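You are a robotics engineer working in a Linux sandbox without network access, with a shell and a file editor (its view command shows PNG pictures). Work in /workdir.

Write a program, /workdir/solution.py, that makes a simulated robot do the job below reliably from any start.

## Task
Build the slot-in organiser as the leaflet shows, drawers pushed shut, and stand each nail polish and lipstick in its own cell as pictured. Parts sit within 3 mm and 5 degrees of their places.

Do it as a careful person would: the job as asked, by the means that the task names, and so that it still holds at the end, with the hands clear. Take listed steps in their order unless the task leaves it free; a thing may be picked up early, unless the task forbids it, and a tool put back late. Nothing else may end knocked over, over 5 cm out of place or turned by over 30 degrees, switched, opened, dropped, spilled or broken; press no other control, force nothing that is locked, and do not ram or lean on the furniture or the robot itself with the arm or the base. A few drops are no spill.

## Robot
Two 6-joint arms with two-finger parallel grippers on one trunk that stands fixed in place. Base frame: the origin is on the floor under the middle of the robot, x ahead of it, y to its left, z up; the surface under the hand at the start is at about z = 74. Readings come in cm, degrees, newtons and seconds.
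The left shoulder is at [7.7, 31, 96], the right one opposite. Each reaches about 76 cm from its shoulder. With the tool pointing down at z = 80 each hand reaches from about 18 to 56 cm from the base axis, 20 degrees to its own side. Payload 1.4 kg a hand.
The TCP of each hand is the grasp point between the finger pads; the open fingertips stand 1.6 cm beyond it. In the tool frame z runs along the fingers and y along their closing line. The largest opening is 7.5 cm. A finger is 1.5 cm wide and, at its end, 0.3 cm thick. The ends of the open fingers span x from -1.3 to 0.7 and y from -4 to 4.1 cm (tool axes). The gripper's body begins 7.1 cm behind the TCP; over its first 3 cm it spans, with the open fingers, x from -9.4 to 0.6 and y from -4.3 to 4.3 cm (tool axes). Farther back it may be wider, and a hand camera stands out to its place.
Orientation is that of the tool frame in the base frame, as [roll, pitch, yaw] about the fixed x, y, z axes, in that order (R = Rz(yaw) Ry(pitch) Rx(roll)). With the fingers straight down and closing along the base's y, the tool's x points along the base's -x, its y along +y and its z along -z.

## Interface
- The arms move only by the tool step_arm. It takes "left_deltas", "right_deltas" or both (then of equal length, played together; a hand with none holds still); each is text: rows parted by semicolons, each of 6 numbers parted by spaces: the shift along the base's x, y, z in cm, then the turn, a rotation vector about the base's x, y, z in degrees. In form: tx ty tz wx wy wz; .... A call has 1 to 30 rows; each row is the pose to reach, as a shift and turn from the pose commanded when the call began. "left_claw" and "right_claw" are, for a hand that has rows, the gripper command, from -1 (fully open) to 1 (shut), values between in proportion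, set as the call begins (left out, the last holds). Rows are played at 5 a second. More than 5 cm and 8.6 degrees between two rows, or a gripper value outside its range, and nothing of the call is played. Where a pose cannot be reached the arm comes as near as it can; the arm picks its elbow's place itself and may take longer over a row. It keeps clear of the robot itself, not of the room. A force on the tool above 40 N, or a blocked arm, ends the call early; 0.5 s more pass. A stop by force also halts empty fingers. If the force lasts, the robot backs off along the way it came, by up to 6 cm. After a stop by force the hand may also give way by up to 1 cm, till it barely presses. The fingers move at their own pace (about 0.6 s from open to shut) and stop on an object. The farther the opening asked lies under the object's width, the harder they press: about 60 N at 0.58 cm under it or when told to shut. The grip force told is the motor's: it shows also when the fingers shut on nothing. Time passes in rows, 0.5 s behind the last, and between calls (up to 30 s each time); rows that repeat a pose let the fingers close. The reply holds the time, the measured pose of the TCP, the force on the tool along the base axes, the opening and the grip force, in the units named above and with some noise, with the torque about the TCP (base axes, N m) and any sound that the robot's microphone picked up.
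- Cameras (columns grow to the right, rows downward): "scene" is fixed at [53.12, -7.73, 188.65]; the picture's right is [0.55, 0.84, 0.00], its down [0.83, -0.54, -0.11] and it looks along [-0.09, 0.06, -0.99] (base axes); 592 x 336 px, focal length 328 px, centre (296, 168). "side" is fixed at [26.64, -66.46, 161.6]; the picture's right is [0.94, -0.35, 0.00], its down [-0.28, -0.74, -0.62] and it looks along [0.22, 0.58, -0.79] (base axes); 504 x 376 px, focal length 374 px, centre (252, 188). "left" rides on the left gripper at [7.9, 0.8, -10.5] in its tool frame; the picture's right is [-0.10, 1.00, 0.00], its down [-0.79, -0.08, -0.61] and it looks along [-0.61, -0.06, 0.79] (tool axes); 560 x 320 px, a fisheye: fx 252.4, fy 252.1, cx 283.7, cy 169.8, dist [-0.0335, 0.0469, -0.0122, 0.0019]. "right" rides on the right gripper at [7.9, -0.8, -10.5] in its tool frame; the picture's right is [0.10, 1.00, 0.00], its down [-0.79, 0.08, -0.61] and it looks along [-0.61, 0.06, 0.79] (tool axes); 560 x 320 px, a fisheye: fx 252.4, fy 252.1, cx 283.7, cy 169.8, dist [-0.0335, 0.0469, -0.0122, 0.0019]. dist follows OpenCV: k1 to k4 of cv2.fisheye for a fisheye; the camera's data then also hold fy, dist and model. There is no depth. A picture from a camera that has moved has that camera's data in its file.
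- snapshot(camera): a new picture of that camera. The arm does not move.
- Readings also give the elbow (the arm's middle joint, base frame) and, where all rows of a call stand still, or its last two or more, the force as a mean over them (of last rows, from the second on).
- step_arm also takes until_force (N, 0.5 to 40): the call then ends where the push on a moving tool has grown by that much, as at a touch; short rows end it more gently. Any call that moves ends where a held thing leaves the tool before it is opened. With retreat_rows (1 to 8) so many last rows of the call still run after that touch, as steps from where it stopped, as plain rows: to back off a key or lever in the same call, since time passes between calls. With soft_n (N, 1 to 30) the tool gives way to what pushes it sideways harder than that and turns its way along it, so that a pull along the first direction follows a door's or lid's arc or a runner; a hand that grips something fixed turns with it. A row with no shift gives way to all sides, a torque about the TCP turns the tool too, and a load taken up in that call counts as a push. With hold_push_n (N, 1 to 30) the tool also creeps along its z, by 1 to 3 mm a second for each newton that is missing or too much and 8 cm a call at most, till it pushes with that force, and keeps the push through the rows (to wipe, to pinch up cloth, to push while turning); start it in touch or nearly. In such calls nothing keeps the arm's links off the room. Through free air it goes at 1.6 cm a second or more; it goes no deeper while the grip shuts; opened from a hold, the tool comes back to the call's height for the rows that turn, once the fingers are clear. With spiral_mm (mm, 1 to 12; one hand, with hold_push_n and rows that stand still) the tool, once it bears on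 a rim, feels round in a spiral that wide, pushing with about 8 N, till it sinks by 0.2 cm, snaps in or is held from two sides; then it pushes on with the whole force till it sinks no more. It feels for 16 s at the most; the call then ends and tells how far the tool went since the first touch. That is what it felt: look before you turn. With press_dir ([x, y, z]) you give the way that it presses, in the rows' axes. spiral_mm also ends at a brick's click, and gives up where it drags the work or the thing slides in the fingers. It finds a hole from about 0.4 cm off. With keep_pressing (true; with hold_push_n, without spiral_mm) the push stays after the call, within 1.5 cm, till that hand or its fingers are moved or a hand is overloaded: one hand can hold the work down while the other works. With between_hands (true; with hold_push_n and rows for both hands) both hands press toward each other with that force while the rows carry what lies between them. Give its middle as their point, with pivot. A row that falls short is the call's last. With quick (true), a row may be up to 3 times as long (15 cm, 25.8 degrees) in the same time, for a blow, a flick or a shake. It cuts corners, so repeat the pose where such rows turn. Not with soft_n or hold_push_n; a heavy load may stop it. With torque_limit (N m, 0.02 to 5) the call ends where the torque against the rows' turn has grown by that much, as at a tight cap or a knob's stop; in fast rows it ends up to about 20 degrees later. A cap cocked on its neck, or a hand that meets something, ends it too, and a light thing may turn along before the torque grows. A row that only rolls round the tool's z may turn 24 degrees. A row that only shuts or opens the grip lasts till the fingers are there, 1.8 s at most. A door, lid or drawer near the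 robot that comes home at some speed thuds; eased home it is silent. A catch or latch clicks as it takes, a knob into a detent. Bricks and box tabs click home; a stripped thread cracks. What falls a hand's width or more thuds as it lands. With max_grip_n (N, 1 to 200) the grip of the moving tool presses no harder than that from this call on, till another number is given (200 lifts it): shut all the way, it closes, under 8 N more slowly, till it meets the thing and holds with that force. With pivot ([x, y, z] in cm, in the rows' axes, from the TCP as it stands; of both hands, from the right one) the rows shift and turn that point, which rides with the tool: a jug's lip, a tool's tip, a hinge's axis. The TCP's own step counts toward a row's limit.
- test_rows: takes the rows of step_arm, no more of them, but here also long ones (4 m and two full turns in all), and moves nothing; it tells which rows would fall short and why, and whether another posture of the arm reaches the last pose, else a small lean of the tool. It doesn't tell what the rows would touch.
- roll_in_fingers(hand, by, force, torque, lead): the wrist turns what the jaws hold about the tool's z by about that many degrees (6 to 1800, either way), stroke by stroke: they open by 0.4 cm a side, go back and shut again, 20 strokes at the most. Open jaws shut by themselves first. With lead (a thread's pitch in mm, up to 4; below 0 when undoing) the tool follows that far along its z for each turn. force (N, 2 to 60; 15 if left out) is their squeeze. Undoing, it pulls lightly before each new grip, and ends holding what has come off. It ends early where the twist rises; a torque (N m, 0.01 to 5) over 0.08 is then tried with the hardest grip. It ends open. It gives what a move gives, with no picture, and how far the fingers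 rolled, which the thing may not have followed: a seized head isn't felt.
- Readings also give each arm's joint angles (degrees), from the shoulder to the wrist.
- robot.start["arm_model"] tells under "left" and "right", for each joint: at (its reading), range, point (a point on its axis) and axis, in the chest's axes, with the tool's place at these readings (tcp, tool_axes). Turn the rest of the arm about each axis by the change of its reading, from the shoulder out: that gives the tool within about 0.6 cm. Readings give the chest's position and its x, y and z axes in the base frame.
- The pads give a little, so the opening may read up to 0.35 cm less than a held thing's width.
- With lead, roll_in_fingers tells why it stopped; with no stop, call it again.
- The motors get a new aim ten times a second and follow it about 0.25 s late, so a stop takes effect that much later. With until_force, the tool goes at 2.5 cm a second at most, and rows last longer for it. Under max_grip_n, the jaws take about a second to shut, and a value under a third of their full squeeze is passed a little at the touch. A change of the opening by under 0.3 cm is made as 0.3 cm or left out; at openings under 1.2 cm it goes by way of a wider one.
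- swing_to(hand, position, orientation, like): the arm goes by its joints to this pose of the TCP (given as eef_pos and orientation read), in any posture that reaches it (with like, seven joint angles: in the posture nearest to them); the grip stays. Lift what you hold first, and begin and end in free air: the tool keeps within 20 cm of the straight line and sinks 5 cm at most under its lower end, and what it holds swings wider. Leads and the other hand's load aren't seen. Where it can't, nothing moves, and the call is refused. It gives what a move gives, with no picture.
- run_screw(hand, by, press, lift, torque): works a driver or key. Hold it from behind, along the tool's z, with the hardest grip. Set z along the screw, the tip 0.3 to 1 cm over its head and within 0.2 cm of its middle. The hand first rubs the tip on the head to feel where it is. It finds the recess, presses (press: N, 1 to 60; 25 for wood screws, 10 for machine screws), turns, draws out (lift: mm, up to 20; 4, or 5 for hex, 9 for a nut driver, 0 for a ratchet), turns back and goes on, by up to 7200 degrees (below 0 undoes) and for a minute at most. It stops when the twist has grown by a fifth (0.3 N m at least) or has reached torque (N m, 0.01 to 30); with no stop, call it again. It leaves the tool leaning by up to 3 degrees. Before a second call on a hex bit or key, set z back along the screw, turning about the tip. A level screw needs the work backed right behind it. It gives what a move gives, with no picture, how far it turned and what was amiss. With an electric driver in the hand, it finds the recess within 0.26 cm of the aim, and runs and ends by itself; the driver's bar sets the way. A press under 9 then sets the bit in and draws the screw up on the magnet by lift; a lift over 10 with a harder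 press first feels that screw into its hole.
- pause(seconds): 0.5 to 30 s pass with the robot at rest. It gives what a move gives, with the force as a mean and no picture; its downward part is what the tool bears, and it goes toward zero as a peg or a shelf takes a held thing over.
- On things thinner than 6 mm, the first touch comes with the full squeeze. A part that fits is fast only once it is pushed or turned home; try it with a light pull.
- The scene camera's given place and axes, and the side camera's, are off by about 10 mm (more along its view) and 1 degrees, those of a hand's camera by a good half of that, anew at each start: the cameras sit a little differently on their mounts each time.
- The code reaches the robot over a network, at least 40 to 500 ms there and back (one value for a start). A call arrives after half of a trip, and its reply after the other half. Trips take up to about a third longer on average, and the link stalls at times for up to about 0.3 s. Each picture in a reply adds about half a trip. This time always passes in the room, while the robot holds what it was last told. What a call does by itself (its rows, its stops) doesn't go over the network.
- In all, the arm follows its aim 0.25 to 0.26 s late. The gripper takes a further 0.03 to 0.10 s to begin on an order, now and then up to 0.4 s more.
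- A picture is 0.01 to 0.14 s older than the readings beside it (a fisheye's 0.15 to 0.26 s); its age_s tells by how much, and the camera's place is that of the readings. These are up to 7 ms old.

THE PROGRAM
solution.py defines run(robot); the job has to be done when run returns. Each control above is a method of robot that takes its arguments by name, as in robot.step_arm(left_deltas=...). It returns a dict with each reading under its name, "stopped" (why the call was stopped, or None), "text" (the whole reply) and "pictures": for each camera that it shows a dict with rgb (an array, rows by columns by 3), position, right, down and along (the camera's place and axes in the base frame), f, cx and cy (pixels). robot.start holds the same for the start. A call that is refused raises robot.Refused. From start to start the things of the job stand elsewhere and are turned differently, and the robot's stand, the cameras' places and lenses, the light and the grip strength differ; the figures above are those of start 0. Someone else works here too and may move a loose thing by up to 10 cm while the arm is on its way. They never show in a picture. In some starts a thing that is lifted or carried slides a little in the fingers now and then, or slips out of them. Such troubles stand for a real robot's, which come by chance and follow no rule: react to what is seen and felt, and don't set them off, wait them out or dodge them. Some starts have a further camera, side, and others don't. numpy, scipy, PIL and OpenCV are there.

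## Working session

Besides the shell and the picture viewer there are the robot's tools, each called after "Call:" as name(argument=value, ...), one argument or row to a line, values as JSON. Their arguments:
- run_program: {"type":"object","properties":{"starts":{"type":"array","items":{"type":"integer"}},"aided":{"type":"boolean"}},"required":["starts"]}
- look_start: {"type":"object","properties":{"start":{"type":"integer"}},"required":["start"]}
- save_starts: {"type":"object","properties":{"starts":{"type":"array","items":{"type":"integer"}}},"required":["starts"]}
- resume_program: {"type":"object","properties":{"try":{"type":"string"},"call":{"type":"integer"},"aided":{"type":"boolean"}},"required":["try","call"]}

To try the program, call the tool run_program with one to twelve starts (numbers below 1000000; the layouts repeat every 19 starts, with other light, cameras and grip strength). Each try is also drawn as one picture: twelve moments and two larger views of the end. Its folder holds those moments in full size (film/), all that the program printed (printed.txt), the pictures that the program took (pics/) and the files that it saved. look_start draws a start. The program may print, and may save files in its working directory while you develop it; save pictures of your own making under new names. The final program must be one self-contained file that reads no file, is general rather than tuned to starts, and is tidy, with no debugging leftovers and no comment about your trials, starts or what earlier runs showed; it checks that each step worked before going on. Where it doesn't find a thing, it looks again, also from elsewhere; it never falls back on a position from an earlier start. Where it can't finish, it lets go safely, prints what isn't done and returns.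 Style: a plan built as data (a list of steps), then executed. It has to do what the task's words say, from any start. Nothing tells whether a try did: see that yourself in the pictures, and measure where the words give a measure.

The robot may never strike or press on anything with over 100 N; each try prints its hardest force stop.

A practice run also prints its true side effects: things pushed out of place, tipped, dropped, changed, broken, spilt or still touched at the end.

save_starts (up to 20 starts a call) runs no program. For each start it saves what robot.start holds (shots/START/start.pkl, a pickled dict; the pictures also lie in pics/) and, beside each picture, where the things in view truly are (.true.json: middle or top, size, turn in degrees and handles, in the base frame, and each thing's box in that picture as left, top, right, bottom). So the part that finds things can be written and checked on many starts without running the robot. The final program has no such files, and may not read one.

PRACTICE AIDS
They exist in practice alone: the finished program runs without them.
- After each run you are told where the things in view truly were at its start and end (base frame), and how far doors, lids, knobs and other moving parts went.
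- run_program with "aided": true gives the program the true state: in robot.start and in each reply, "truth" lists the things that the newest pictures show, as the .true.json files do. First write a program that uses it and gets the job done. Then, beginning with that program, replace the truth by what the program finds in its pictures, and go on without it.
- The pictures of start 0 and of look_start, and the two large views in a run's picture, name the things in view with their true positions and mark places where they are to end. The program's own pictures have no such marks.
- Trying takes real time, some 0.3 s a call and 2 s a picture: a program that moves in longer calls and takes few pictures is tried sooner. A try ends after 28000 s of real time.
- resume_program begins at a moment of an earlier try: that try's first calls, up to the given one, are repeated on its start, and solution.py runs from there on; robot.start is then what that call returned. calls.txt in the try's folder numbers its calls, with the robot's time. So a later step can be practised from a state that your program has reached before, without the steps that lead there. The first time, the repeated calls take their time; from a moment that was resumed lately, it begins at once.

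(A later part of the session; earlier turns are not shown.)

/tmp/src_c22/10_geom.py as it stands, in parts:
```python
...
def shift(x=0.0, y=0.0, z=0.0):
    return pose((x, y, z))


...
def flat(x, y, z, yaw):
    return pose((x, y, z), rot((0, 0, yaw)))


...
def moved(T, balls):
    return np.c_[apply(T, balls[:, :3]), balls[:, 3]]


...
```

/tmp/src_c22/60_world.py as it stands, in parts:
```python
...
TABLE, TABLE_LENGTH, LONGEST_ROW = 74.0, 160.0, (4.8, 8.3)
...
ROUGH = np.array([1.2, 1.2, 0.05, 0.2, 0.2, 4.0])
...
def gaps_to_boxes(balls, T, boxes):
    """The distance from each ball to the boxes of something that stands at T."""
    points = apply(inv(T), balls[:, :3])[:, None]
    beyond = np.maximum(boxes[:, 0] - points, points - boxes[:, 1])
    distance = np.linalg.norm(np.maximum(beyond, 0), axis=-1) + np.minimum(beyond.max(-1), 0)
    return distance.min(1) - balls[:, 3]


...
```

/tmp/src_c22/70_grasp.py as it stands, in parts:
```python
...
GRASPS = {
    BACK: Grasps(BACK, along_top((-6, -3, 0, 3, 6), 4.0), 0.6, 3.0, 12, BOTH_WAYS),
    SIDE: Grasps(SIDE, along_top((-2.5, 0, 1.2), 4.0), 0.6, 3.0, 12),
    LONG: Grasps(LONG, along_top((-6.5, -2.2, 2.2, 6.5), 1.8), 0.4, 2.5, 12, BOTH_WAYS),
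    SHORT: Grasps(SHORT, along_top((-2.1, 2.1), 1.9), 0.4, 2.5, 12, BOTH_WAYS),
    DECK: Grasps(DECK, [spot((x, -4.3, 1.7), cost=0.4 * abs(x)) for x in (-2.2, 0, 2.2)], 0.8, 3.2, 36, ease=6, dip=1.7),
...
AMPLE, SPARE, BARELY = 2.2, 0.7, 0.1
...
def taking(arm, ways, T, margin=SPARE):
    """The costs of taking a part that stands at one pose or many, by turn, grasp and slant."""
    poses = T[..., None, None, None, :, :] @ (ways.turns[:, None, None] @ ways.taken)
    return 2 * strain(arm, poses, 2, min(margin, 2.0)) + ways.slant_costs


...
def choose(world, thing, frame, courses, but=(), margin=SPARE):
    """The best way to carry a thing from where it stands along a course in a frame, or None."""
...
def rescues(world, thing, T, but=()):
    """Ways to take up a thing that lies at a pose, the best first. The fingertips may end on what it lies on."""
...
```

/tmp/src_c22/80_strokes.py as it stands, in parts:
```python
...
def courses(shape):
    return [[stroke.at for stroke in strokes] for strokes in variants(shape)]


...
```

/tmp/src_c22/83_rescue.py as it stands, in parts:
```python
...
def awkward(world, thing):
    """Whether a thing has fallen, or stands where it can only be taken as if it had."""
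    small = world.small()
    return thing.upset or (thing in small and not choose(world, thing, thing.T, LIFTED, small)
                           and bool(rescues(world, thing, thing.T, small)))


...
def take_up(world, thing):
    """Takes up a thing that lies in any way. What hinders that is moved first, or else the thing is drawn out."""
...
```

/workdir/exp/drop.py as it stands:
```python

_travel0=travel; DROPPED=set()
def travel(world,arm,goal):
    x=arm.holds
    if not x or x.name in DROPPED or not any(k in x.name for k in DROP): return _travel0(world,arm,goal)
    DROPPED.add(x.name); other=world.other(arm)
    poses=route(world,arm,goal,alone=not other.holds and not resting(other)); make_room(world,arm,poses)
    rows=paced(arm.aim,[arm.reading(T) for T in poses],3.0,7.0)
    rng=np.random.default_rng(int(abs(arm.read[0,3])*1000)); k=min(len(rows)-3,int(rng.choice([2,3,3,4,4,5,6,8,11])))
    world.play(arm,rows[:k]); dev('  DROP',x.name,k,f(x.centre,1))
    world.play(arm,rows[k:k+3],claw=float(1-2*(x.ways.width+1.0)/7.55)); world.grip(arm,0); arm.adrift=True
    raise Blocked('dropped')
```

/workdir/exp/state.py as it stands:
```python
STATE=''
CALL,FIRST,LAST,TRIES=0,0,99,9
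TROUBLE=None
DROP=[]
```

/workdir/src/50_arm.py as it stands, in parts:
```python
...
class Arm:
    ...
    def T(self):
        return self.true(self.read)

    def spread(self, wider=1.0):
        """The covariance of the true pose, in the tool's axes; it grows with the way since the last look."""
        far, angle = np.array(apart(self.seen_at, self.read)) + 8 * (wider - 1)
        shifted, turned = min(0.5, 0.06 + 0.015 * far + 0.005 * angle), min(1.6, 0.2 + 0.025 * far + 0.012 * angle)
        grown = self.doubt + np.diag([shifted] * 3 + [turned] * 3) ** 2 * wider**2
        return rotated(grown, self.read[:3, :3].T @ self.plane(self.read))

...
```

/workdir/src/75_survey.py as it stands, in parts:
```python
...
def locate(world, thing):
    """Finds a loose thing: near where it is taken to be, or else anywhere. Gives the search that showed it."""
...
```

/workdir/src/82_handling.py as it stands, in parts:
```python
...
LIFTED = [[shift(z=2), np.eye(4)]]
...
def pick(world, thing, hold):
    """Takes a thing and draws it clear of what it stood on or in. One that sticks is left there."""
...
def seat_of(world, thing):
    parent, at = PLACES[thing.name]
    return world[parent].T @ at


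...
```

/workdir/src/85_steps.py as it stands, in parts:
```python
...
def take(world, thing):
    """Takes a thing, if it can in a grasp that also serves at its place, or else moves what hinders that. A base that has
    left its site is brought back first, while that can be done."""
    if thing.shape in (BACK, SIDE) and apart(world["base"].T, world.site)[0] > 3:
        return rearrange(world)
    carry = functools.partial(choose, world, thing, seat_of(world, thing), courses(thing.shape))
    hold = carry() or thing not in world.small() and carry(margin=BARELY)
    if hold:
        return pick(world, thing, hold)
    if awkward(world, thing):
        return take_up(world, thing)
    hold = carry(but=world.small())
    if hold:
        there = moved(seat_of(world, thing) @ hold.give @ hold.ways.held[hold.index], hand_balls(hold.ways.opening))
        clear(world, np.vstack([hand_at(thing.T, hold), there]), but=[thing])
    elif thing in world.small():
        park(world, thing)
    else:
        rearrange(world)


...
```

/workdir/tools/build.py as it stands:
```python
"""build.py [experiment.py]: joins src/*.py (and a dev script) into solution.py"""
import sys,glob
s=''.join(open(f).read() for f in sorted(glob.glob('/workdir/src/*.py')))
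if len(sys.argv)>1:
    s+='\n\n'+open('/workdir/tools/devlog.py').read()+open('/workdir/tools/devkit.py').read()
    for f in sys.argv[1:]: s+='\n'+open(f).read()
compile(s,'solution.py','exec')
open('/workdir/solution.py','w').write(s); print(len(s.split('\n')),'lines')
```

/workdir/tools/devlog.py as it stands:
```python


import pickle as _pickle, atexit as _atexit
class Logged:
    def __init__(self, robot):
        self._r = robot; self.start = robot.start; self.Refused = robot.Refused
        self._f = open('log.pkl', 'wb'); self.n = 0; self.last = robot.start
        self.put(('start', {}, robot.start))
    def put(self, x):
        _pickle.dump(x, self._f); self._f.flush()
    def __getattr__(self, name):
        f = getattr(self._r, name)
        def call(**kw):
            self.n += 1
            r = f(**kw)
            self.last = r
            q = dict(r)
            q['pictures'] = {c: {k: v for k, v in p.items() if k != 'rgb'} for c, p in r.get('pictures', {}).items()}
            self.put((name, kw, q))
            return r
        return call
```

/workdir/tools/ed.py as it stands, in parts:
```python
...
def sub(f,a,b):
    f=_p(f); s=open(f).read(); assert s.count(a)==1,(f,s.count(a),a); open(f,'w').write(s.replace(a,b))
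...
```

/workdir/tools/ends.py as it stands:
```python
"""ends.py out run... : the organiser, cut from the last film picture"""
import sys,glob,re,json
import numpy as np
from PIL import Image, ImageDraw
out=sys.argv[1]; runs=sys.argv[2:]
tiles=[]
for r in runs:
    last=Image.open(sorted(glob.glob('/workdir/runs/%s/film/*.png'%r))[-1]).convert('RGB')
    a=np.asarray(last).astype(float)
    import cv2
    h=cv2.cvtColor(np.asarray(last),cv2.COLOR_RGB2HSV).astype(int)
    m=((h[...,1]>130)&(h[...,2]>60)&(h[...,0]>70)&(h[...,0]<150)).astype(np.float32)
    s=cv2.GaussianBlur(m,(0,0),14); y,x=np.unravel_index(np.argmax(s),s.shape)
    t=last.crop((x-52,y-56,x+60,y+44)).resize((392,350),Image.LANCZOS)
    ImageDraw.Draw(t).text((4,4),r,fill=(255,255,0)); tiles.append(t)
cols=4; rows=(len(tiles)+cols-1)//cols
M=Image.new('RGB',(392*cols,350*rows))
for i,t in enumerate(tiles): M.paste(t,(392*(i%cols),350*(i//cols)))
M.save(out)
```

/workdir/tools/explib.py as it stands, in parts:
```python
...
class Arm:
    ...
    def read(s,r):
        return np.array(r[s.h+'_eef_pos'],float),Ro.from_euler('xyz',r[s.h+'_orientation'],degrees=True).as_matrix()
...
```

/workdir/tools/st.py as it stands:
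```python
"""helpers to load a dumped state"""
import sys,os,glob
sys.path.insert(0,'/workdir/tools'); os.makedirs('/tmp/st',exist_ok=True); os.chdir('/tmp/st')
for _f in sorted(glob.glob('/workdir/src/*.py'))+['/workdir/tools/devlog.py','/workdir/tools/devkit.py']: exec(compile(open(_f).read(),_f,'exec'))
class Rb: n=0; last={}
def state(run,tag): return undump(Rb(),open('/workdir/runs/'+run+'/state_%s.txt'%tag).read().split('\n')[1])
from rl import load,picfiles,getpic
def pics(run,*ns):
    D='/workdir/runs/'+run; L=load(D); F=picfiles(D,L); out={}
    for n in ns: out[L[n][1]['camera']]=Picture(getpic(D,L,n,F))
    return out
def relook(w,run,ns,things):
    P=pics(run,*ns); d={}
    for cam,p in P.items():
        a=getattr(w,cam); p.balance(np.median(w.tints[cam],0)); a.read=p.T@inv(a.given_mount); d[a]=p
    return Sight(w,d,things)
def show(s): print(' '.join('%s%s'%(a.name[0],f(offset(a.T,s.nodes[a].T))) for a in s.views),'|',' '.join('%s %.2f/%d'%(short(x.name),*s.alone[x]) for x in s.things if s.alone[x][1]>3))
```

```bash
cd /workdir && cat src/83_rescue* && cat > /tmp/t176.py <<'E'
exec(open('/workdir/tools/st.py').read())
w=state('060_start176','24')
t=w['purple lipstick']; print(t.T[:3,3],t.spread,t.on,t.upset, w.scene_shift)
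T0=t.T.copy()
for d in [(0,0),(-0.5,0),(-1,0),(-1.5,0),(-2,0),(1,0),(2,0),(3,0),(4,0)]:
    t.at=shift(d[0],d[1],0)@T0
    out=[]
    for m in (SPARE,BARELY):
        h=choose(w,t,seat_of(w,t),courses(t.shape),margin=m); out.append(None if h is None else round(h.cost,1))
    h=choose(w,t,flat(45,10,TABLE,0),LIFTED); out.append(None if h is None else round(h.cost,1))
    r=rescues(w,t,t.T)
    print(d,out,[(round(x.cost,1),x.ways is GRASPS[t.shape]) for x in r[:4]], awkward(w,t))
E
python3 /tmp/t176.py
```

```text
# ----------------------------------------------------------------------------------------------
# Taking up what has fallen
# ----------------------------------------------------------------------------------------------

MEETINGS = np.vstack([shift(x, y, z) @ AIMS for x in (35, 43) for y in range(-20, 21, 8) for z in (87, 93, 100)])


def hand_at(T, hold):
    """Balls round the hand as it comes to take a thing that stands at T."""
    grip = T @ hold.take @ hold.ways.taken[hold.index, hold.slant]
    return np.vstack([moved(grip @ shift(z=-back), hand_balls(hold.ways.opening)) for back in (0, 3, 6)])


def awkward(world, thing):
    """Whether a thing has fallen, or stands where it can only be taken as if it had."""
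    small = world.small()
    return thing.upset or (thing in small and not choose(world, thing, thing.T, LIFTED, small)
                           and bool(rescues(world, thing, thing.T, small)))


def promising(world, thing, holds):
    """The first of some holds from which a thing can be passed on to a grasp that serves at its place, or else the first."""
    return next((hold for hold in holds[:8] if hold.ways is GRASPS[thing.shape]
                 or shortest_relay(world, thing, hold.arm, hold.ways.held[hold.index], hold.ways.width)), holds[0])


def take_up(world, thing):
    """Takes up a thing that lies in any way. What hinders that is moved first, or else the thing is drawn out."""
    for _ in range(4):
        holds = rescues(world, thing, thing.T)
        if holds:
            return pick(world, thing, promising(world, thing, holds))
        holds = rescues(world, thing, thing.T, world.small())
        if holds:
            clear(world, hand_at(thing.T, holds[0]), but=[thing])
        else:
            draw_out(world, thing)
    raise Failed(f"the {thing.name} cannot be taken up")


def slides(world, thing):
    """Free ways to slide a thing along and across itself, with one corner at most: the shifts at their steps."""
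    along = unit(thing.T[:3, 2 if isinstance(thing.shape, Round) else 0] * (1, 1, 0))
    strides, but = 2.5 * np.array([along, np.cross(UP, along)]), [thing] + world.small()
    least = min(0.0, world.room(thing.T[None], thing.balls, but)[0]) - 0.25

    def onwards(way, stride):
        for _ in range(9):
            way = way + [way[-1] + stride]
            T = pose(way[-1]) @ thing.T
            if world.room(T[None], thing.balls, but)[0] < least or world.on_table(apply(T, thing.middle)) < 6:
                return
            yield way

    for first, second in (strides, strides[::-1]):
        for way in [*onwards([np.zeros(3)], first), *onwards([np.zeros(3)], -first)]:
            yield from [way, *onwards(way, second), *onwards(way, -second)]


def draw_out(world, thing):
    """Presses the shut fingertips on a thing that lies and slides it to where it can be taken up."""
    top = pose(thing.centre + np.ptp(thing.shape.hull, axis=0).min() / 2 * UP)
    tips = np.array([grasp(top @ shift(z=0.65 * math.sin(lean * RAD)), yaw, side * lean)
                     for yaw in range(0, 360, 30) for lean in (0, 15, 30, 45) for side in (-1, 1)])
    plans = []
    for way in sorted(slides(world, thing), key=len):
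        if len(plans) > 12:
            break
        holds = rescues(world, thing, pose(way[-1]) @ thing.T, world.small())
        poses = np.array([pose(at) @ tips for at in way])
        for arm in world.arms if holds else ():
            costs = crowding(world, strain(arm, poses, 2), shift(z=0.5) @ poses, 0.0, [thing] + world.small()).max(0)
            costs += 4 * (1 + tips[:, 2, 2]) + shyness(thing, inv(thing.T) @ tips)
            if np.isfinite(costs.min()):
                plans.append((holds[0].cost + costs.min() + 0.6 * len(way), arm, tips[costs.argmin()], way))
    if not plans:
        raise Failed(f"the {thing.name} lies out of reach")
    _, arm, T, way = min(plans, key=lambda plan: plan[0])
    swept = np.vstack([moved(T, hand_balls(0.0)), moved(thing.T, thing.balls)])
    clear(world, np.vstack([moved(pose(at), swept) for at in way]), but=[thing])
    at, sinking = inv(thing.T) @ T, min(1.0, top[2, 3] - TABLE - 0.5)
    approach(world, arm, shift(z=5) @ T)
    behold(world, [arm], thing)
    world.grip(arm, 0)
    hover(world, arm, thing, inv(thing.T) @ shift(z=1.5) @ thing.T @ at, at)
    T = thing.T @ at
    world.move(arm, [T], 0.4, push=-4.5 * UP, spot=TIP * UP)
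    thing.missed.append(at)
    world.lost.append(thing)
    for k in range(1, len(way)):
        world.move(arm, [pose(way[k] - sinking * k / len(way) * UP) @ T], 0.7, rest=0,
                   push=way[k] - way[k - 1] - 4.5 * UP, spot=TIP * UP)
    world.relax(arm)
    thing.put(None, pose((arm.T - T)[:3, 3]) @ thing.T, FALLEN)
    world.move(arm, [arm.within_reach(shift(z=4) @ arm.T)])
    locate(world, thing)
    world.lost.remove(thing)


def padded(opening):
    """Balls round a hand with half of the room that the robot keeps between its hands."""
    balls = hand_balls(opening)
    return np.c_[balls[:, :3], balls[:, 3] + np.where(balls[:, 3] > 1.5, 2.75, 1.0)]


def handovers(world, thing, giver, grip, width, final):
    """Ways for the other hand to take over a thing from a grip, the best first; final ones serve at the thing's place,
    or let it be stood on the table."""
    taker, standard, seat, holds = world.other(giver), GRASPS[thing.shape], seat_of(world, thing), []
    first = moved(grip, padded(width + 0.6))
    for ways in [standard] + RESCUES[thing.shape] * (not final):
        grips, second = ways.turns[:, None] @ ways.held, padded(ways.opening)
        second = np.vstack([second, second - (0, 0, 4, 0)])
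        gaps = np.array([[gaps_to_balls(moved(T, second), first).min() for T in row] for row in grips])
        take, give = np.full(gaps.shape + ways.slant_costs.shape[1:], np.inf), np.zeros(gaps.shape)
        take[..., take.shape[2] // 2] = np.where(gaps > -0.6, 3 * ramp(gaps, 1.5, -0.6) + shyness(thing, grips), np.inf)
        if final:
            give = crowding(world, giving(taker, ways, seat, courses(thing.shape)), seat @ grips, ways.width + 1.2, [thing])
            give = np.minimum(give, np.inf if thing.name in RAILS else 12)
        holds += few_cheapest(taker, ways, take, give, 3 + 2 * final)
    return ranked(holds)


def meeting(world, thing, giver, grip, hold):
    """The pose at which a hand offers a thing in some grip to the other, or None."""
    taker, places = hold.arm, MEETINGS @ inv(hold.take @ hold.ways.held[hold.index])
    costs = sum(strain(arm, poses @ shift(z=-back), margin=1.5) for back in (0, 7)
                for arm, poses in ((giver, places @ grip), (taker, MEETINGS)))
    over_base = ramp(np.linalg.norm(MEETINGS[:, :2, 3] - world["base"].centre[:2], axis=1), 16, 8)
    costs += 0.08 * MEETINGS[:, 2, 3] + 2 * over_base + np.random.default_rng(thing.losses).uniform(0, 0.5, len(costs))
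    for k in np.argsort(costs)[:min(600, np.isfinite(costs).sum())]:
        a = np.vstack([giver.balls(places[k] @ grip, OPEN / 2), moved(places[k], thing.balls)])
        b = np.vstack([taker.balls(MEETINGS[k] @ shift(z=-back), OPEN) for back in (0, 7)])
        links = min(gaps_to_balls(a[a[:, 3] > 4], b).min(), gaps_to_balls(b[b[:, 3] > 4], a).min())
        if links > 9.5 and world.gaps(np.vstack([a, b])).min() > CLEARANCE:
            return places[k] @ grip
    return None


def relay(world, thing, giver, grip, width, count):
    """The first of so many handovers that end in a final grasp: the new hold and the pose of the offer, or None."""
    for hold in handovers(world, thing, giver, grip, width, count == 1):
        offer, then = meeting(world, thing, giver, grip, hold), hold.ways.held[hold.index]
        if offer is not None and (count == 1 or relay(world, thing, hold.arm, then, hold.ways.width, count - 1)):
            return hold, offer
    return None


def shortest_relay(world, thing, giver, grip, width):
    return next(filter(None, (relay(world, thing, giver, grip, width, count) for count in (1, 2, 3))), None)


def hand_over(world, thing):
    """Passes a held thing to the other hand; where that leads nowhere, lays it down."""
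    giver, width = thing.on, thing.ways.width
    plan = shortest_relay(world, thing, giver, inv(thing.at), width)
    if not plan:
        return park(world, thing)
    hold, offer = plan
    travel(world, giver, offer)
    thing.spread = PINCHED
    behold(world, [giver], thing)
    thing.spread = ALOFT
    world.grip(hold.arm, OPEN)
    try:
        seize(world, thing, hold)
    except Lost:
        thing.missed.append(hold.take @ hold.ways.held[hold.index])
        raise
    giver.holds = None
    world.grip(giver, width + 1.2)
    world.move(giver, [giver.T @ shift(z=-7)], 0.8)
[70.9  38.43 74.  ] [1.2  1.2  0.05 0.2  0.2  4.  ] None False [-1.24  0.39  0.  ]
(0, 0) [None, None, None] [] False
(-0.5, 0) [None, None, None] [] False
(-1, 0) [None, None, None] [] False
(-1.5, 0) [None, None, None] [] False
(-2, 0) [None, None, None] [] False
(1, 0) [None, None, None] [] False
(2, 0) [None, None, None] [] False
(3, 0) [None, None, None] [] False
(4, 0) [None, None, None] [] False
```

```bash
cd /workdir && cat > /tmp/t176.py <<'E'
exec(open('/workdir/tools/st.py').read())
for run in ['060_start176','058_start138','050_start119']:
  try:
    w=state(run,'24')
  except Exception as e:
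    print(run,e); continue
  t=w['purple lipstick']; print(run,t.T[:3,3], w['rack'].T[:3,3])
  for fx in w.fixtures:
    print(' fixture',gaps_to_boxes(moved(t.T,t.balls),fx.T,fx.shape.boxes).min())
    print(np.round(fx.shape.boxes[:,:,:2].reshape(-1,4)+np.tile(fx.T[:2,3],2),1))
  for arm in w.arms: print(arm.name, taking(arm,t.ways,t.T).min())
E
python3 /tmp/t176.py; grep -n "fixtures" src/*.py
```

```text
060_start176 [70.9  38.43 74.  ] [50.79 25.64 74.  ]
 fixture 12.223516704808171
[[ 69.3  14.9  95.3  18.9]
 [ 70.3  -1.1  95.3  21.9]
 [ 73.3 -17.1  95.3  23.9]
 [ 76.3 -21.1  82.3  25.9]
 [ 79.3  25.9  95.3  27.9]
 [ 82.3 -20.1  88.3  29.9]
 [ 85.3  29.9  95.3  31.9]
 [ 88.3 -19.1  94.3  33.9]
 [ 91.3  33.9  95.3  34.9]
 [ 91.3  34.9  94.3  35.9]
 [ 94.3  23.9  95.3  34.9]]
 fixture -0.6295315346119565
[[56.3 40.9 82.3 60.9]
 [56.3 60.9 79.3 61.9]
 [56.3 61.9 76.3 63.9]
 [56.3 63.9 73.3 64.9]
 [56.3 64.9 70.3 65.9]
 [56.3 65.9 67.3 67.9]
 [56.3 67.9 64.3 68.9]
 [56.3 68.9 61.3 69.9]
 [58.3 39.9 79.3 61.9]
 [61.3 38.9 79.3 61.9]
 [82.3 43.9 85.3 59.9]
 [85.3 47.9 86.3 56.9]]
left inf
right inf
058_start138 [69.69 36.31 74.  ] [51.   27.03 74.  ]
 fixture 11.929230447995202
[[ 70.6  -0.2  91.6  12.8]
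 [ 70.6  12.8  88.6  21.8]
 [ 73.6 -16.2  95.6 -15.2]
 [ 73.6 -15.2  94.6  -1.2]
 [ 73.6  -1.2  91.6  12.8]
 [ 73.6  21.8  88.6  23.8]
 [ 76.6 -20.2  94.6  -1.2]
 [ 76.6  23.8  88.6  24.8]
 [ 79.6  24.8  85.6  25.8]
 [ 94.6 -19.2  95.6 -15.2]]
 fixture 2.4028477327380244
[[56.6 41.8 79.6 44.8]
 [56.6 44.8 76.6 48.8]
 [56.6 48.8 73.6 52.8]
 [56.6 52.8 70.6 56.8]
 [56.6 56.8 67.6 60.8]
 [56.6 60.8 64.6 64.8]
 [56.6 64.8 61.6 68.8]
 [56.6 68.8 58.6 69.8]
 [58.6 40.8 79.6 44.8]
 [64.6 39.8 79.6 44.8]]
left 0.9579638441502345
right inf
050_start119 [68.96 36.64 74.  ] [50.09 26.24 74.  ]
 fixture 11.797558676771267
[[ 70.5  14.9  94.5  20.9]
 [ 71.5  -2.1  89.5  23.9]
 [ 74.5 -16.1  86.5  24.9]
 [ 77.5 -20.1  86.5  25.9]
 [ 80.5  25.9  94.5  27.9]
 [ 83.5  27.9  94.5  28.9]
 [ 86.5 -12.1  89.5  29.9]
 [ 89.5   0.9  92.5  30.9]
 [ 92.5  20.9  94.5  28.9]]
 fixture 3.1330455236220303
[[56.5 40.9 80.5 69.9]
 [56.5 69.9 77.5 70.9]
 [56.5 70.9 71.5 71.9]
 [80.5 42.9 83.5 69.9]]
left 0.5429125677804266
right inf
src/60_world.py:102:        self.fixtures, self.lost, self.top, self.tints, self.scene_shift = [], [], None, {}, np.zeros(3)
src/60_world.py:243:        for thing in self.known() + self.fixtures:
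src/60_world.py:252:        gap = self.gaps(moved(T, thing.balls), [thing] + self.fixtures).min()
src/65_find.py:86:        """Those pixels of a mask that look at the table, within the arms' reach and beside the fixtures."""
src/65_find.py:89:        free = [gaps_to_boxes(np.c_[points, 0 * near], each.T, each.shape.boxes) > 0 for each in self.world.fixtures]
src/65_find.py:110:        if thing in self.world.fixtures:
src/65_find.py:115:        if thing in self.world.fixtures:
src/65_find.py:135:    def fixtures(self):
src/75_survey.py:27:    for thing in world.known() + world.fixtures:
src/75_survey.py:73:    world.fixtures = search.fixtures()
src/75_survey.py:206:        for other in world.known() + world.fixtures:
src/82_handling.py:177:    gaps = [gaps_to_boxes(balls, other.T, other.shape.hull[None]) for other in world.known() + world.fixtures
src/82_handling.py:278:        others = set(world.known() + world.fixtures) - set(riders)
src/85_steps.py:50:    blocks += [(other.T, other.shape.hull) for other in world.trays() + world.fixtures]
src/85_steps.py:88:    fixed += world.fixtures * (thing.shape is RACK)
```

```bash
cd /workdir && sed -n 1,135p src/60_world.py; grep -n "def adopt" -A32 src/60_world.py
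```

```text
# ----------------------------------------------------------------------------------------------
# What is known of the room, and the robot's moves and looks in it
# ----------------------------------------------------------------------------------------------

TABLE, TABLE_LENGTH, LONGEST_ROW = 74.0, 160.0, (4.8, 8.3)

# How far a thing may lie from where it is taken to be: deviations along and about its axes.
ROUGH = np.array([1.2, 1.2, 0.05, 0.2, 0.2, 4.0])
FALLEN = np.array([1.0, 1.0, 1.0, 9.0, 9.0, 6.0])
ALOFT = np.array([0.7, 0.7, 0.7, 3.0, 3.0, 3.0])
STANDING = np.array([0.3, 0.3, 0.05, 0.2, 0.2, 2.0])
IN_HAND = np.array([0.4, 0.05, 0.4, 1.2, 4.0, 1.0])
PINCHED = np.array([0.4, 0.15, 0.3, 4.0, 5.0, 1.5])
RAILED = np.array([0.3, 0.15, 0.03, 3.5, 0.2, 0.5])
LEANING = np.array([0.5, 0.15, 0.03, 7.0, 0.2, 0.5])
RUNNING = np.array([0.1, 0.8, 0.03, 0.2, 0.1, 1.0])
LET_GO = np.array([0.15, 0.15, 0.25, 1.5, 1.5, 1.0])
ON_FLOOR = np.array([0.3, 0.05, 0.02, 0.5, 1.0, 1.0])
SEATED = np.array([0.03, 0.03, 0.03, 0.3, 0.1, 0.1])
DENSITY = {"wood": 0.65, "white": 1.15, "rose": 1.0}


class Failed(Exception):
    """A step that did not work out."""


class Blocked(Failed):
    """A move that the robot did not finish."""


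class Cramped(Blocked):
    """A move that ended at the limit of an arm's reach or at the robot's own body."""


class Thing:
    """A part: loose in the room, or riding at a pose on a hand or on another part. One that is upset may lie in any way."""

    def __init__(self, name, shape):
        self.name, self.shape = name, shape
        self.on, self.at, self.spread = None, None, np.zeros(6)
        self.pivot, self.ways, self.upset = np.eye(4), GRASPS.get(shape), False
        self.attempts, self.losses, self.missed, self.unchecked = 0, 0, [], None
        low, high = shape.hull
        self.middle = (low + high) / 2
        self.weight = DENSITY.get(shape.material, 0.8) * np.prod(np.diff(shape.boxes, axis=1), -1).sum() / 100
        self.balls = np.vstack([self._filled(b) for b in ([shape.hull] if isinstance(shape, Solid) else shape.boxes)])

    @staticmethod
    def _filled(b):
        radius = min(0.75, (b[1] - b[0]).min() / 2)
        marks = [np.linspace(low + radius, high - radius, math.ceil((high - low - 2 * radius) / 1.6 - 1e-6) + 1)
                 for low, high in b.T]
        return np.array([(*point, radius) for point in itertools.product(*marks)])

    @property
    def T(self):
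        return self.at if self.on is None else self.on.T @ self.at

    @property
    def centre(self):
        return apply(self.T, self.middle)

    @property
    def held(self):
        return isinstance(self.on, Arm)

    def rides_on(self, other):
        return self.on is other or isinstance(self.on, Thing) and self.on.rides_on(other)

    def put(self, on, at, spread, pivot=None, ways=None):
        """Sets where the thing is. Its spread counts about a pivot: the spot at which a hand holds it in one of some
        ways, else its origin, or level axes in its middle if it is upset."""
        self.on, self.at, self.spread, self.ways = on, np.array(at), np.array(spread, float), ways or GRASPS.get(self.shape)
        self.upset &= on is None
        self.pivot = pivot if self.held else pose(self.middle, at[:3, :3].T) if self.upset else np.eye(4)

    def unsettle(self, spread):
        """Widens the spread of a loose thing, which may have been moved a little."""
        if self.on is None:
            self.spread = np.maximum(self.spread, ALOFT / 2.5 if self.upset else spread)


def gaps_to_boxes(balls, T, boxes):
    """The distance from each ball to the boxes of something that stands at T."""
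    points = apply(inv(T), balls[:, :3])[:, None]
    beyond = np.maximum(boxes[:, 0] - points, points - boxes[:, 1])
    distance = np.linalg.norm(np.maximum(beyond, 0), axis=-1) + np.minimum(beyond.max(-1), 0)
    return distance.min(1) - balls[:, 3]


def gaps_to_balls(a, b):
    return (cdist(a[:, :3], b[:, :3]) - b[:, 3]).min(1) - a[:, 3]


class World:
    def __init__(self, robot):
        self.robot = robot
        self.left, self.right = self.arms = [Arm(name, robot.start) for name in ("left", "right")]
        self.things = {name: Thing(name, shape) for name, shape in SHAPES.items()}
        self.fixtures, self.lost, self.top, self.tints, self.scene_shift = [], [], None, {}, np.zeros(3)
        self.site, self.shunned, self.rack_home, self.rack_near, self.kept_free = None, [], None, None, np.zeros((0, 4))

    def __getitem__(self, name):
        return self.things[name]

    def other(self, arm):
        return self.left if arm is self.right else self.right

    def known(self):
        return [thing for thing in self.things.values() if thing.at is not None]

    def trays(self):
        return [thing for thing in self.known() if thing.shape in (TRAY, RACK)]

    def small(self):
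        """The bottles and drawers that stand about."""
        return [thing for thing in self.known() if thing.on is None and thing.name in POLISHES + LIPSTICKS + DRAWERS]

    def carried(self):
        return [arm.holds for arm in self.arms if arm.holds]

    def near(self, point, count=6, reach=22.0):
        """The things that stand next to a point."""
        things = [thing for thing in self.known() if not thing.held]
        far = {thing: gaps_to_boxes(np.r_[point, 0][None], thing.T, thing.shape.hull[None])[0] for thing in things}
        return [thing for thing in sorted(things, key=far.get)[:count] if far[thing] < reach]

    def shaded(self, thing):
        """Whether a thing is the base or a panel under the deck."""
        deck = self["deck"]
        below = thing.shape in (BASE, BACK, SIDE) and deck.at is not None and deck.centre[2] > thing.centre[2] + 2
        return below and np.linalg.norm(deck.centre - thing.centre) < 14

391:    def adopt(self):
392-        """Takes over the hands and the things that were well seen."""
393-        for arm in filter(self.placed, self.views):
394-            arm.learn(self.nodes[arm].T, self.last.doubt(self.nodes[arm]))
395-        for thing in filter(self.sure, self.things):
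396-            node = self.nodes[thing]
397-            thing.at = node.T if thing.on is None else inv(self.nodes[thing.on].T) @ node.T
398-            if thing.on is None:
399-                to_pivot = adjoint(inv(thing.pivot))
400-                left = np.sqrt(np.diag(to_pivot @ self.last.doubt(node) @ to_pivot.T))
401-                thing.spread = np.minimum(self._spread(thing), np.maximum(left, [0.1, 0.1, 0.03, 0.1, 0.1, 0.4]))
402-            elif thing.held and len(self.views) > 1:
403-                thing.spread = np.minimum(thing.spread, IN_HAND / 2.5)
404-        return self
405-
406-
407-def sighting(world, pictures, things):
408-    """The best fit to some pictures; one that agrees with nothing is left out."""
409-    sight = Sight(world, pictures, things).fit()
410-    for wider, search in ((1.0, Sight.settle), (2.5, Sight.fit)):
411-        if sight.borne_out() < 0.68:
412-            other = search(Sight(world, pictures, things, wider))
413-            sight = other if other.last.support()[0] > sight.last.support()[0] + 0.04 else sight
414-    for swing in (-14, 14, -28, 28) * (len(pictures) > 1):
415-        if min(sight.held_shares(), default=1.0) < 0.68:
416-            other = Sight(world, pictures, things, 2.5, swing).fit()
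417-            clearer = min(other.held_shares(), default=0.0) > min(sight.held_shares()) + 0.2
418-            sight = other if clearer and other.merit() > sight.merit() else sight
419-    good = {arm: picture for arm, picture in pictures.items() if arm.holds or sight.placed(arm)}
420-    return sighting(world, good, things) if 0 < len(good) < len(pictures) else sight
```

```bash
cd /workdir && cat tools/go.py; cat exp/go.py; cat tools/ed.py
```

```text
"""go.py LAST TRIES [run_dir tag] : dev build that runs PLAN[tag:LAST]"""
import os,sys,subprocess,re
last,tries=int(sys.argv[1]),int(sys.argv[2]); call,state,first=0,'',0
if len(sys.argv)>3:
    call,state=open('/workdir/runs/%s/state_%s.txt'%(sys.argv[3],sys.argv[4])).read().split('\n'); t=sys.argv[4]
    first=1 if t=='survey' else int(re.findall(r'\d+',t)[0])
open('/workdir/exp/state.py','w').write('STATE=%r\nCALL,FIRST,LAST,TRIES=%s,%d,%d,%d\nTROUBLE=%r\nDROP=%r\n'%(state,call,first,last,tries,os.environ.get('TROUBLE'),[x for x in os.environ.get('DROP','').split(',') if x]))
subprocess.run(['python3','/workdir/tools/build.py','/workdir/exp/state.py','/workdir/exp/go.py','/workdir/exp/drop.py']+sys.argv[5:]); print('call',call)

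_regroup0=regroup
def regroup(w,step,trouble,count=1):
    import traceback
    if not isinstance(trouble,Failed): print('BUG',''.join(traceback.format_exception(type(trouble),trouble,trouble.__traceback__))[-500:])
    str(trouble)=='dropped' or print('F',NOW[0],'c%d'%w.robot.n,str(trouble)[:60]); dev('FAILED',trouble); mark(w,'f%d_%d'%(NOW[0],NOW[2])); NOW[2]+=1
    dev('##',NOW[0],NOW[1].action.__name__,*NOW[1].things,NOW[2])
    return _regroup0(w,step,trouble,count)
NOW=[0,None,0]
def run(robot):
    global ATTEMPTS
    robot=Logged(robot); ATTEMPTS=TRIES; e=None
    if STATE: robot.n=CALL; w=undump(robot,STATE)
    else: w=World(robot)
    if TROUBLE: e=Lost(w[TROUBLE]) if TROUBLE in w.things else Failed(TROUBLE)
    steps=list(enumerate(PLAN))[FIRST:LAST]
    while steps:
        k,s=steps.pop(0)
        NOW[:]=k,s,0; dev('##',k,s.action.__name__,*s.things,0)
        e=carry_out(w,s,e)
        if e:
            print('GAVE UP',k,e); dev('FAILED',e); mark(w,'end')
            if s.failing==STOP: return
            if s.failing==DEFER and LAST>90: steps.insert(-1,(k,s._replace(failing=SKIP)))
        else: mark(w,str(k+1))
    print('done to',LAST)
def _p(f): return '/workdir/'+(f if '/' in f else 'src/%s.py'%f)
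def sub(f,a,b):
    f=_p(f); s=open(f).read(); assert s.count(a)==1,(f,s.count(a),a); open(f,'w').write(s.replace(a,b))
def between(f,a,b,new):
    """replaces from the start of a up to the start of b (b=None: end)"""
    f=_p(f); s=open(f).read(); assert s.count(a)==1,(f,s.count(a),a); i=s.index(a); j=len(s) if b is None else s.index(b,i+1)
    open(f,'w').write(s[:i]+new+s[j:])
```

```bash
cd /workdir && cp -r src /tmp/src_c23 && python3 - <<'E'
exec(open('tools/ed.py').read())
sub('85_steps','''        return pick(world, thing, hold)
    if awkward(world, thing):
        return take_up(world, thing)
    hold = carry(but''','''        return pick(world, thing, hold)
    if thing.spread[0] >= ROUGH[0]:
        return locate(world, thing)
    if awkward(world, thing):
        return take_up(world, thing)
    hold = carry(but''')
sub('85_steps','''    """Takes a thing, if it can in a grasp that also serves at its place, or else moves what hinders that. A base that has
    left its site is brought back first, while that can be done."""''','''    """Takes a thing, if it can in a grasp that also serves at its place; else looks at it closely, and then moves what
    hinders that. A base that has left its site is brought back first, while that can be done."""''')
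E
python3 tools/go.py 99 9 060_start176 24
```

```text
3610 lines
call 619
```

Call:
resume_program(
  try="060_start176",
  call=619,
)

```text
start 176: the program ran to its end; ended at 1522 s after 101 calls; force stops 0; side effects: none; picture: runs/061_start176/film.png
truly, at the start (base frame, cm): organiser base middle [52.6, -8.7, 75.0], turned 80.0 degrees; back panel middle [63.7, 26.5, 77.5], turned -90.0 degrees; side panel middle [59.3, 32.8, 77.5], turned -90.0 degrees; side panel middle [59.3, 20.2, 77.5], turned -90.0 degrees; small drawer middle [49.2, -33.0, 76.7], turned -93.0 degrees; small drawer middle [49.2, -44.5, 76.7], turned 8.0 degrees; top deck middle [61.6, -39.7, 76.2], turned -93.0 degrees; long divider middle [54.9, 26.5, 76.0], turned -90.0 degrees; short divider middle [50.7, 32.5, 76.0], turned -90.0 degrees; short divider middle [50.7, 20.5, 76.0], turned -90.0 degrees; short divider middle [46.5, 26.5, 76.0], turned -90.0 degrees; teal nail polish middle [35.5, -29.2, 78.0], turned 152.0 degrees; yellow nail polish middle [40.7, -29.8, 78.5], turned -93.0 degrees; blue nail polish middle [40.0, -48.8, 78.5], turned -153.0 degrees; green nail polish middle [40.4, -35.6, 78.5], turned -93.0 degrees; red lipstick middle [37.9, 31.9, 78.2], turned -134.0 degrees
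truly, at the end (base frame, cm): organiser base middle [40.5, 0.6, 75.0], turned -89.0 degrees; back panel middle [44.1, 0.7, 77.8], turned -89.0 degrees; side panel middle [40.4, 9.5, 77.8], turned 1.0 degrees; side panel middle [40.7, -8.3, 77.8], turned 1.0 degrees; small drawer middle [38.9, -3.8, 77.8], turned -89.0 degrees; small drawer middle [38.8, 5.0, 77.8], turned -89.0 degrees; top deck middle [40.4, 0.7, 81.9], turned -89.0 degrees; long divider middle [40.4, 0.7, 82.7], turned -89.0 degrees; short divider middle [40.3, 5.1, 82.7], turned -179.0 degrees; short divider middle [40.4, -3.7, 82.7], turned 1.0 degrees; short divider middle [40.4, 0.7, 82.7], turned 1.0 degrees; teal nail polish middle [42.5, 7.3, 85.2], turned -132.0 degrees; yellow nail polish middle [42.5, 2.8, 85.2], turned 57.0 degrees; blue nail polish middle [42.5, -1.5, 85.2], turned -32.0 degrees; green nail polish middle [42.5, -5.7, 85.2], turned 117.0 degrees; red lipstick middle [38.3, 7.3, 84.9], turned 166.0 degrees
done to 99
```

```bash
cd /workdir && head -30 runs/061_start176/dev.txt | cut -c1-170; python3 tools/ends.py v/e060.png $(cd runs; ls -d 060_* | grep -v start176) 061_start176
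```

```text
## 24 fit_in purple lipstick 0
    c620 t1304 r n18 at[21.0 -42.5 103.2] off[0.02 0.08 0.08 0.2 -0.1 -0.3] F[-0 0 -0] w7.45/0
    c621 t1309 l n22 at[61.4 34.5 92.2] off[0.09 -0.03 0.21 0.1 -0.0 -0.4] F[-0 1 0] w3.41/0
    c622 t1310 l n2 at[61.3 34.6 92.1] off[0.04 0.02 0.17 0.2 0.1 -0.2] F[-2 0 0] w7.41/0
  find purple lipstick 1.70 [68.2 37.0 74.0] yaw -0 tilt 0
  L623 0.1s l[-0.30 -0.46 1.01 -1.3 -1.0 -2.5] | purlip 0.96/44
  L623 0.1s l[-0.19 -0.31 0.38 0.8 -1.0 -0.6] | purlip 0.97/35
  SEIZE left ways 1 cost 7.8 [0.3 0.0 5.6] tool tilt 60
    c624 t1318 l n25 at[64.8 32.0 87.1] off[-0.04 -0.06 -0.20 -0.1 0.0 0.1] F[-4 -0 0] w7.41/0
  L625 0.1s l[0.64 -0.11 0.69 1.9 -0.0 -3.0] | purlip 0.85/62 rac 0.00/14
    c626 t1320 l n4 at[64.8 32.0 87.2] off[0.00 -0.05 -0.19 -0.0 -0.3 0.0] F[-1 0 0] w3.24/0
    c627 t1323 l n10 at[65.7 33.4 83.5] off[-0.00 -0.09 0.01 0.1 -0.0 -0.1] F[-0 -0 0] w3.24/0
  L628 0.1s l[0.19 -0.10 0.02 -0.4 -0.4 -0.3] | purlip 0.91/79 rac 0.43/47
    c629 t1326 l n9 at[67.3 35.5 82.3] off[-0.05 -0.06 0.08 -0.0 -0.3 0.0] F[-2 0 1] w3.24/0
    c630 t1328 l n4 at[67.4 35.5 82.2] off[0.03 -0.04 0.01 0.1 -0.3 0.0] F[-1 1 0] w2.13/57
    c631 t1330 l n5 at[66.7 35.0 82.8] off[-0.14 0.13 -0.34 0.1 0.2 0.1] F[2 -0 -0] w2.12/58
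  HAND_OVER
    c632 t1337 l n30 at[42.2 24.6 91.9] off[-0.02 0.01 -0.00 0.2 -0.2 0.1] F[-1 0 0] w2.12/58
  L633 0.3s l[1.19 -1.00 0.98 -1.9 -1.4 -1.1] | purlip 0.88/69 oralip 1.00/31 teapol 0.86/43 dec 0.95/142 redlip 0.84/38 londiv 0.95/20 bacpan 0.71/3 rac 0.85/50 bas 0.87
  SEIZE right ways 1 cost 0.0 [-0.6 0.0 1.4] tool tilt 80
    c634 t1346 r n30 at[39.3 17.8 96.0] off[-0.14 -0.10 -0.13 -0.1 0.3 -0.0] F[-1 -3 0] w7.45/0
    c635 t1347 r n3 at[39.5 17.7 96.1] off[-0.02 -0.18 -0.12 -0.1 0.3 -0.1] F[-1 -1 1] w7.45/0
  L636 0.2s r[-0.11 -0.78 -0.34 2.7 -1.7 0.3] | purlip 0.84/60 oralip 0.98/43 teapol 0.85/45 dec 0.98/138 redlip 0.86/57 londiv 0.70/20 bacpan 0.76/14 lefsid 0.98/3 bas 0
    c637 t1350 r n4 at[39.5 17.8 96.2] off[0.02 -0.07 0.04 0.2 0.2 0.2] F[-1 -1 1] w3.29/0
    c638 t1352 r n9 at[42.2 19.1 94.5] off[-0.12 -0.10 0.02 0.0 0.0 -0.2] F[-1 -0 -1] w3.29/0
  L639 0.2s r[0.08 -0.03 0.09 0.2 -0.0 0.2] | purlip 0.72/74 oralip 0.93/28 teapol 0.82/60 dec 0.98/96 redlip 0.88/70 londiv 0.79/17 bacpan 0.83/15 lefsid 0.86/4 bas 0.86
    c640 t1355 r n9 at[44.8 19.9 94.3] off[-0.11 0.05 0.09 -0.1 0.4 0.0] F[-0 -1 1] w3.29/0
    c641 t1357 r n4 at[44.8 19.9 94.2] off[-0.06 0.04 -0.04 -0.2 0.2 -0.2] F[-2 -2 1] w2.10/58
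    c642 t1358 l n2 at[42.2 24.6 91.8] off[-0.03 -0.02 -0.05 -0.1 0.2 0.0] F[-0 0 -1] w3.42/0
    c643 t1362 l n13 at[40.7 30.1 95.3] off[-0.02 -0.06 -0.12 -0.0 -0.1 -0.1] F[-0 -1 -0] w3.42/0
```

View /workdir/v/e060.png

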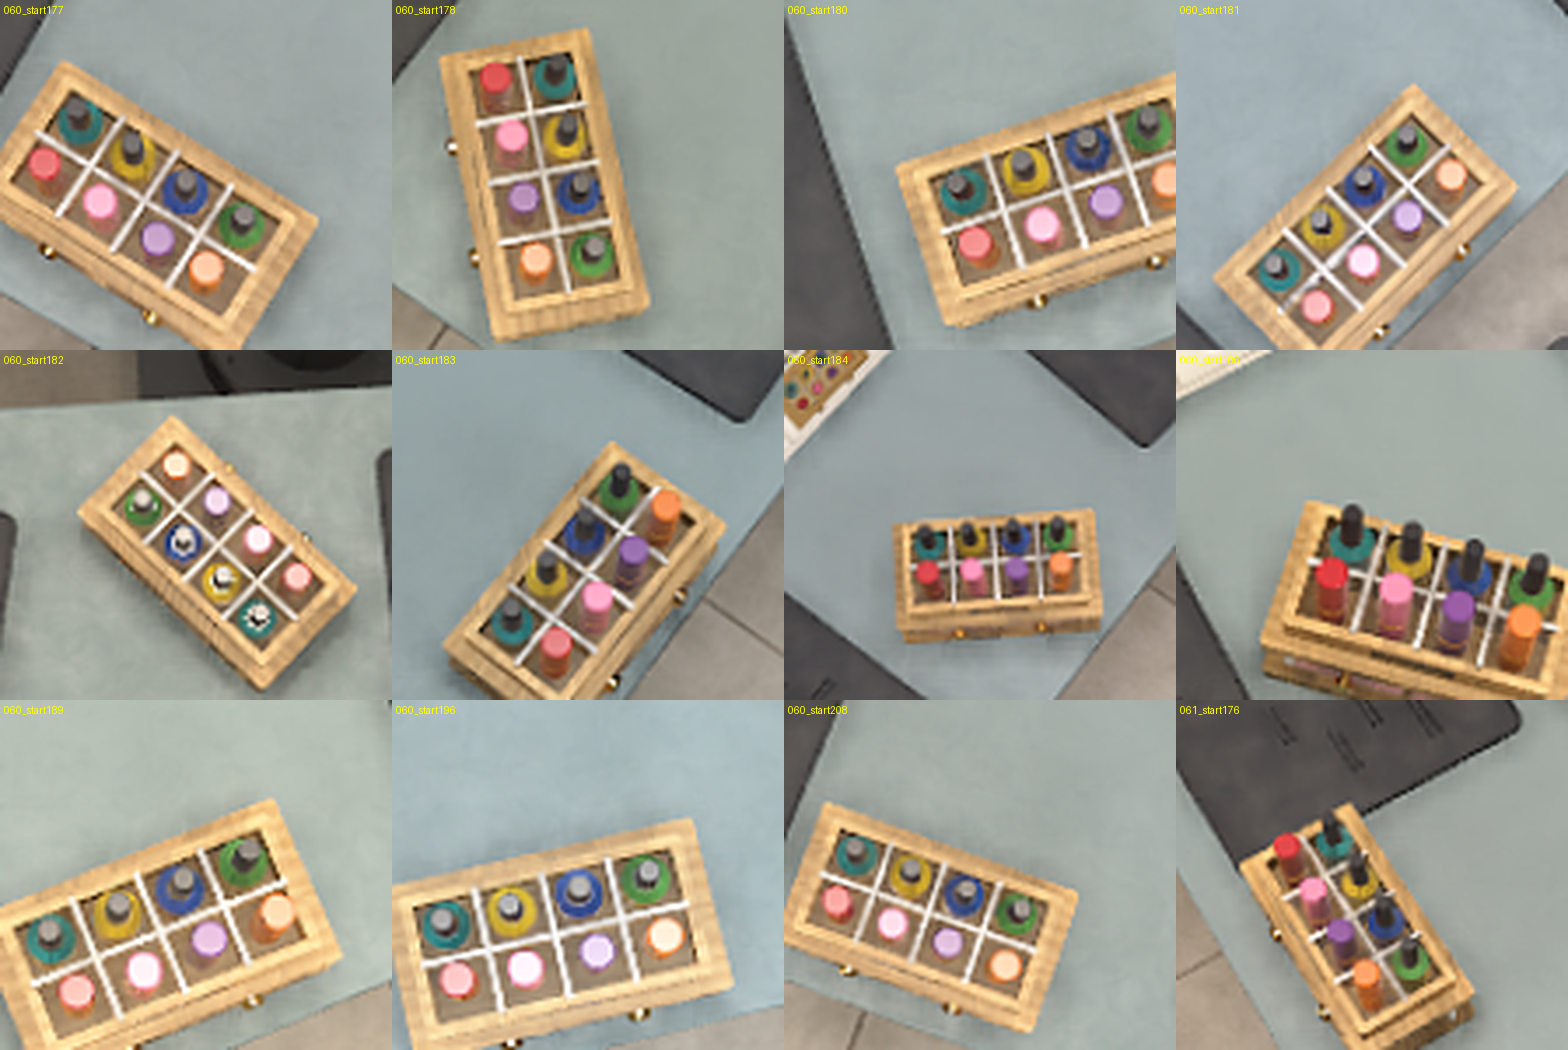

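```bash
cd /workdir && python3 tools/build.py && python3 -c "import ast;ast.parse(open('solution.py').read())" && head -40 solution.py && grep -n "open(\|dev(\|truth\|pickle" solution.py | head; cp solution.py /tmp/final_c23a.py
```

```text
3435 lines
import collections
import functools
import itertools
import math

import cv2
import numpy as np
from scipy import ndimage
from scipy.spatial import ConvexHull, cKDTree
from scipy.spatial.distance import cdist
from scipy.spatial.transform import Rotation

# ----------------------------------------------------------------------------------------------
# Poses: 4 x 4 matrices, in centimetres and degrees
# ----------------------------------------------------------------------------------------------

RAD = math.pi / 180
UP = np.array([0.0, 0.0, 1.0])


def unit(v):
    v = np.asarray(v, float)
    return v / (np.linalg.norm(v, axis=-1, keepdims=True) + 1e-12)


def ramp(value, low, high):
    return np.clip((value - low) / (high - low), 0, 1)


def rot(vector):
    """The rotation matrix of a rotation vector in degrees."""
    v = np.asarray(vector, float) * RAD
    angle = math.sqrt(v @ v)
    if angle < 1e-12:
        return np.eye(3)
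    x, y, z = v / angle
    k = np.array([[0, -z, y], [z, 0, -x], [-y, x, 0]])
    return np.eye(3) + math.sin(angle) * k + (1 - math.cos(angle)) * k @ k
```

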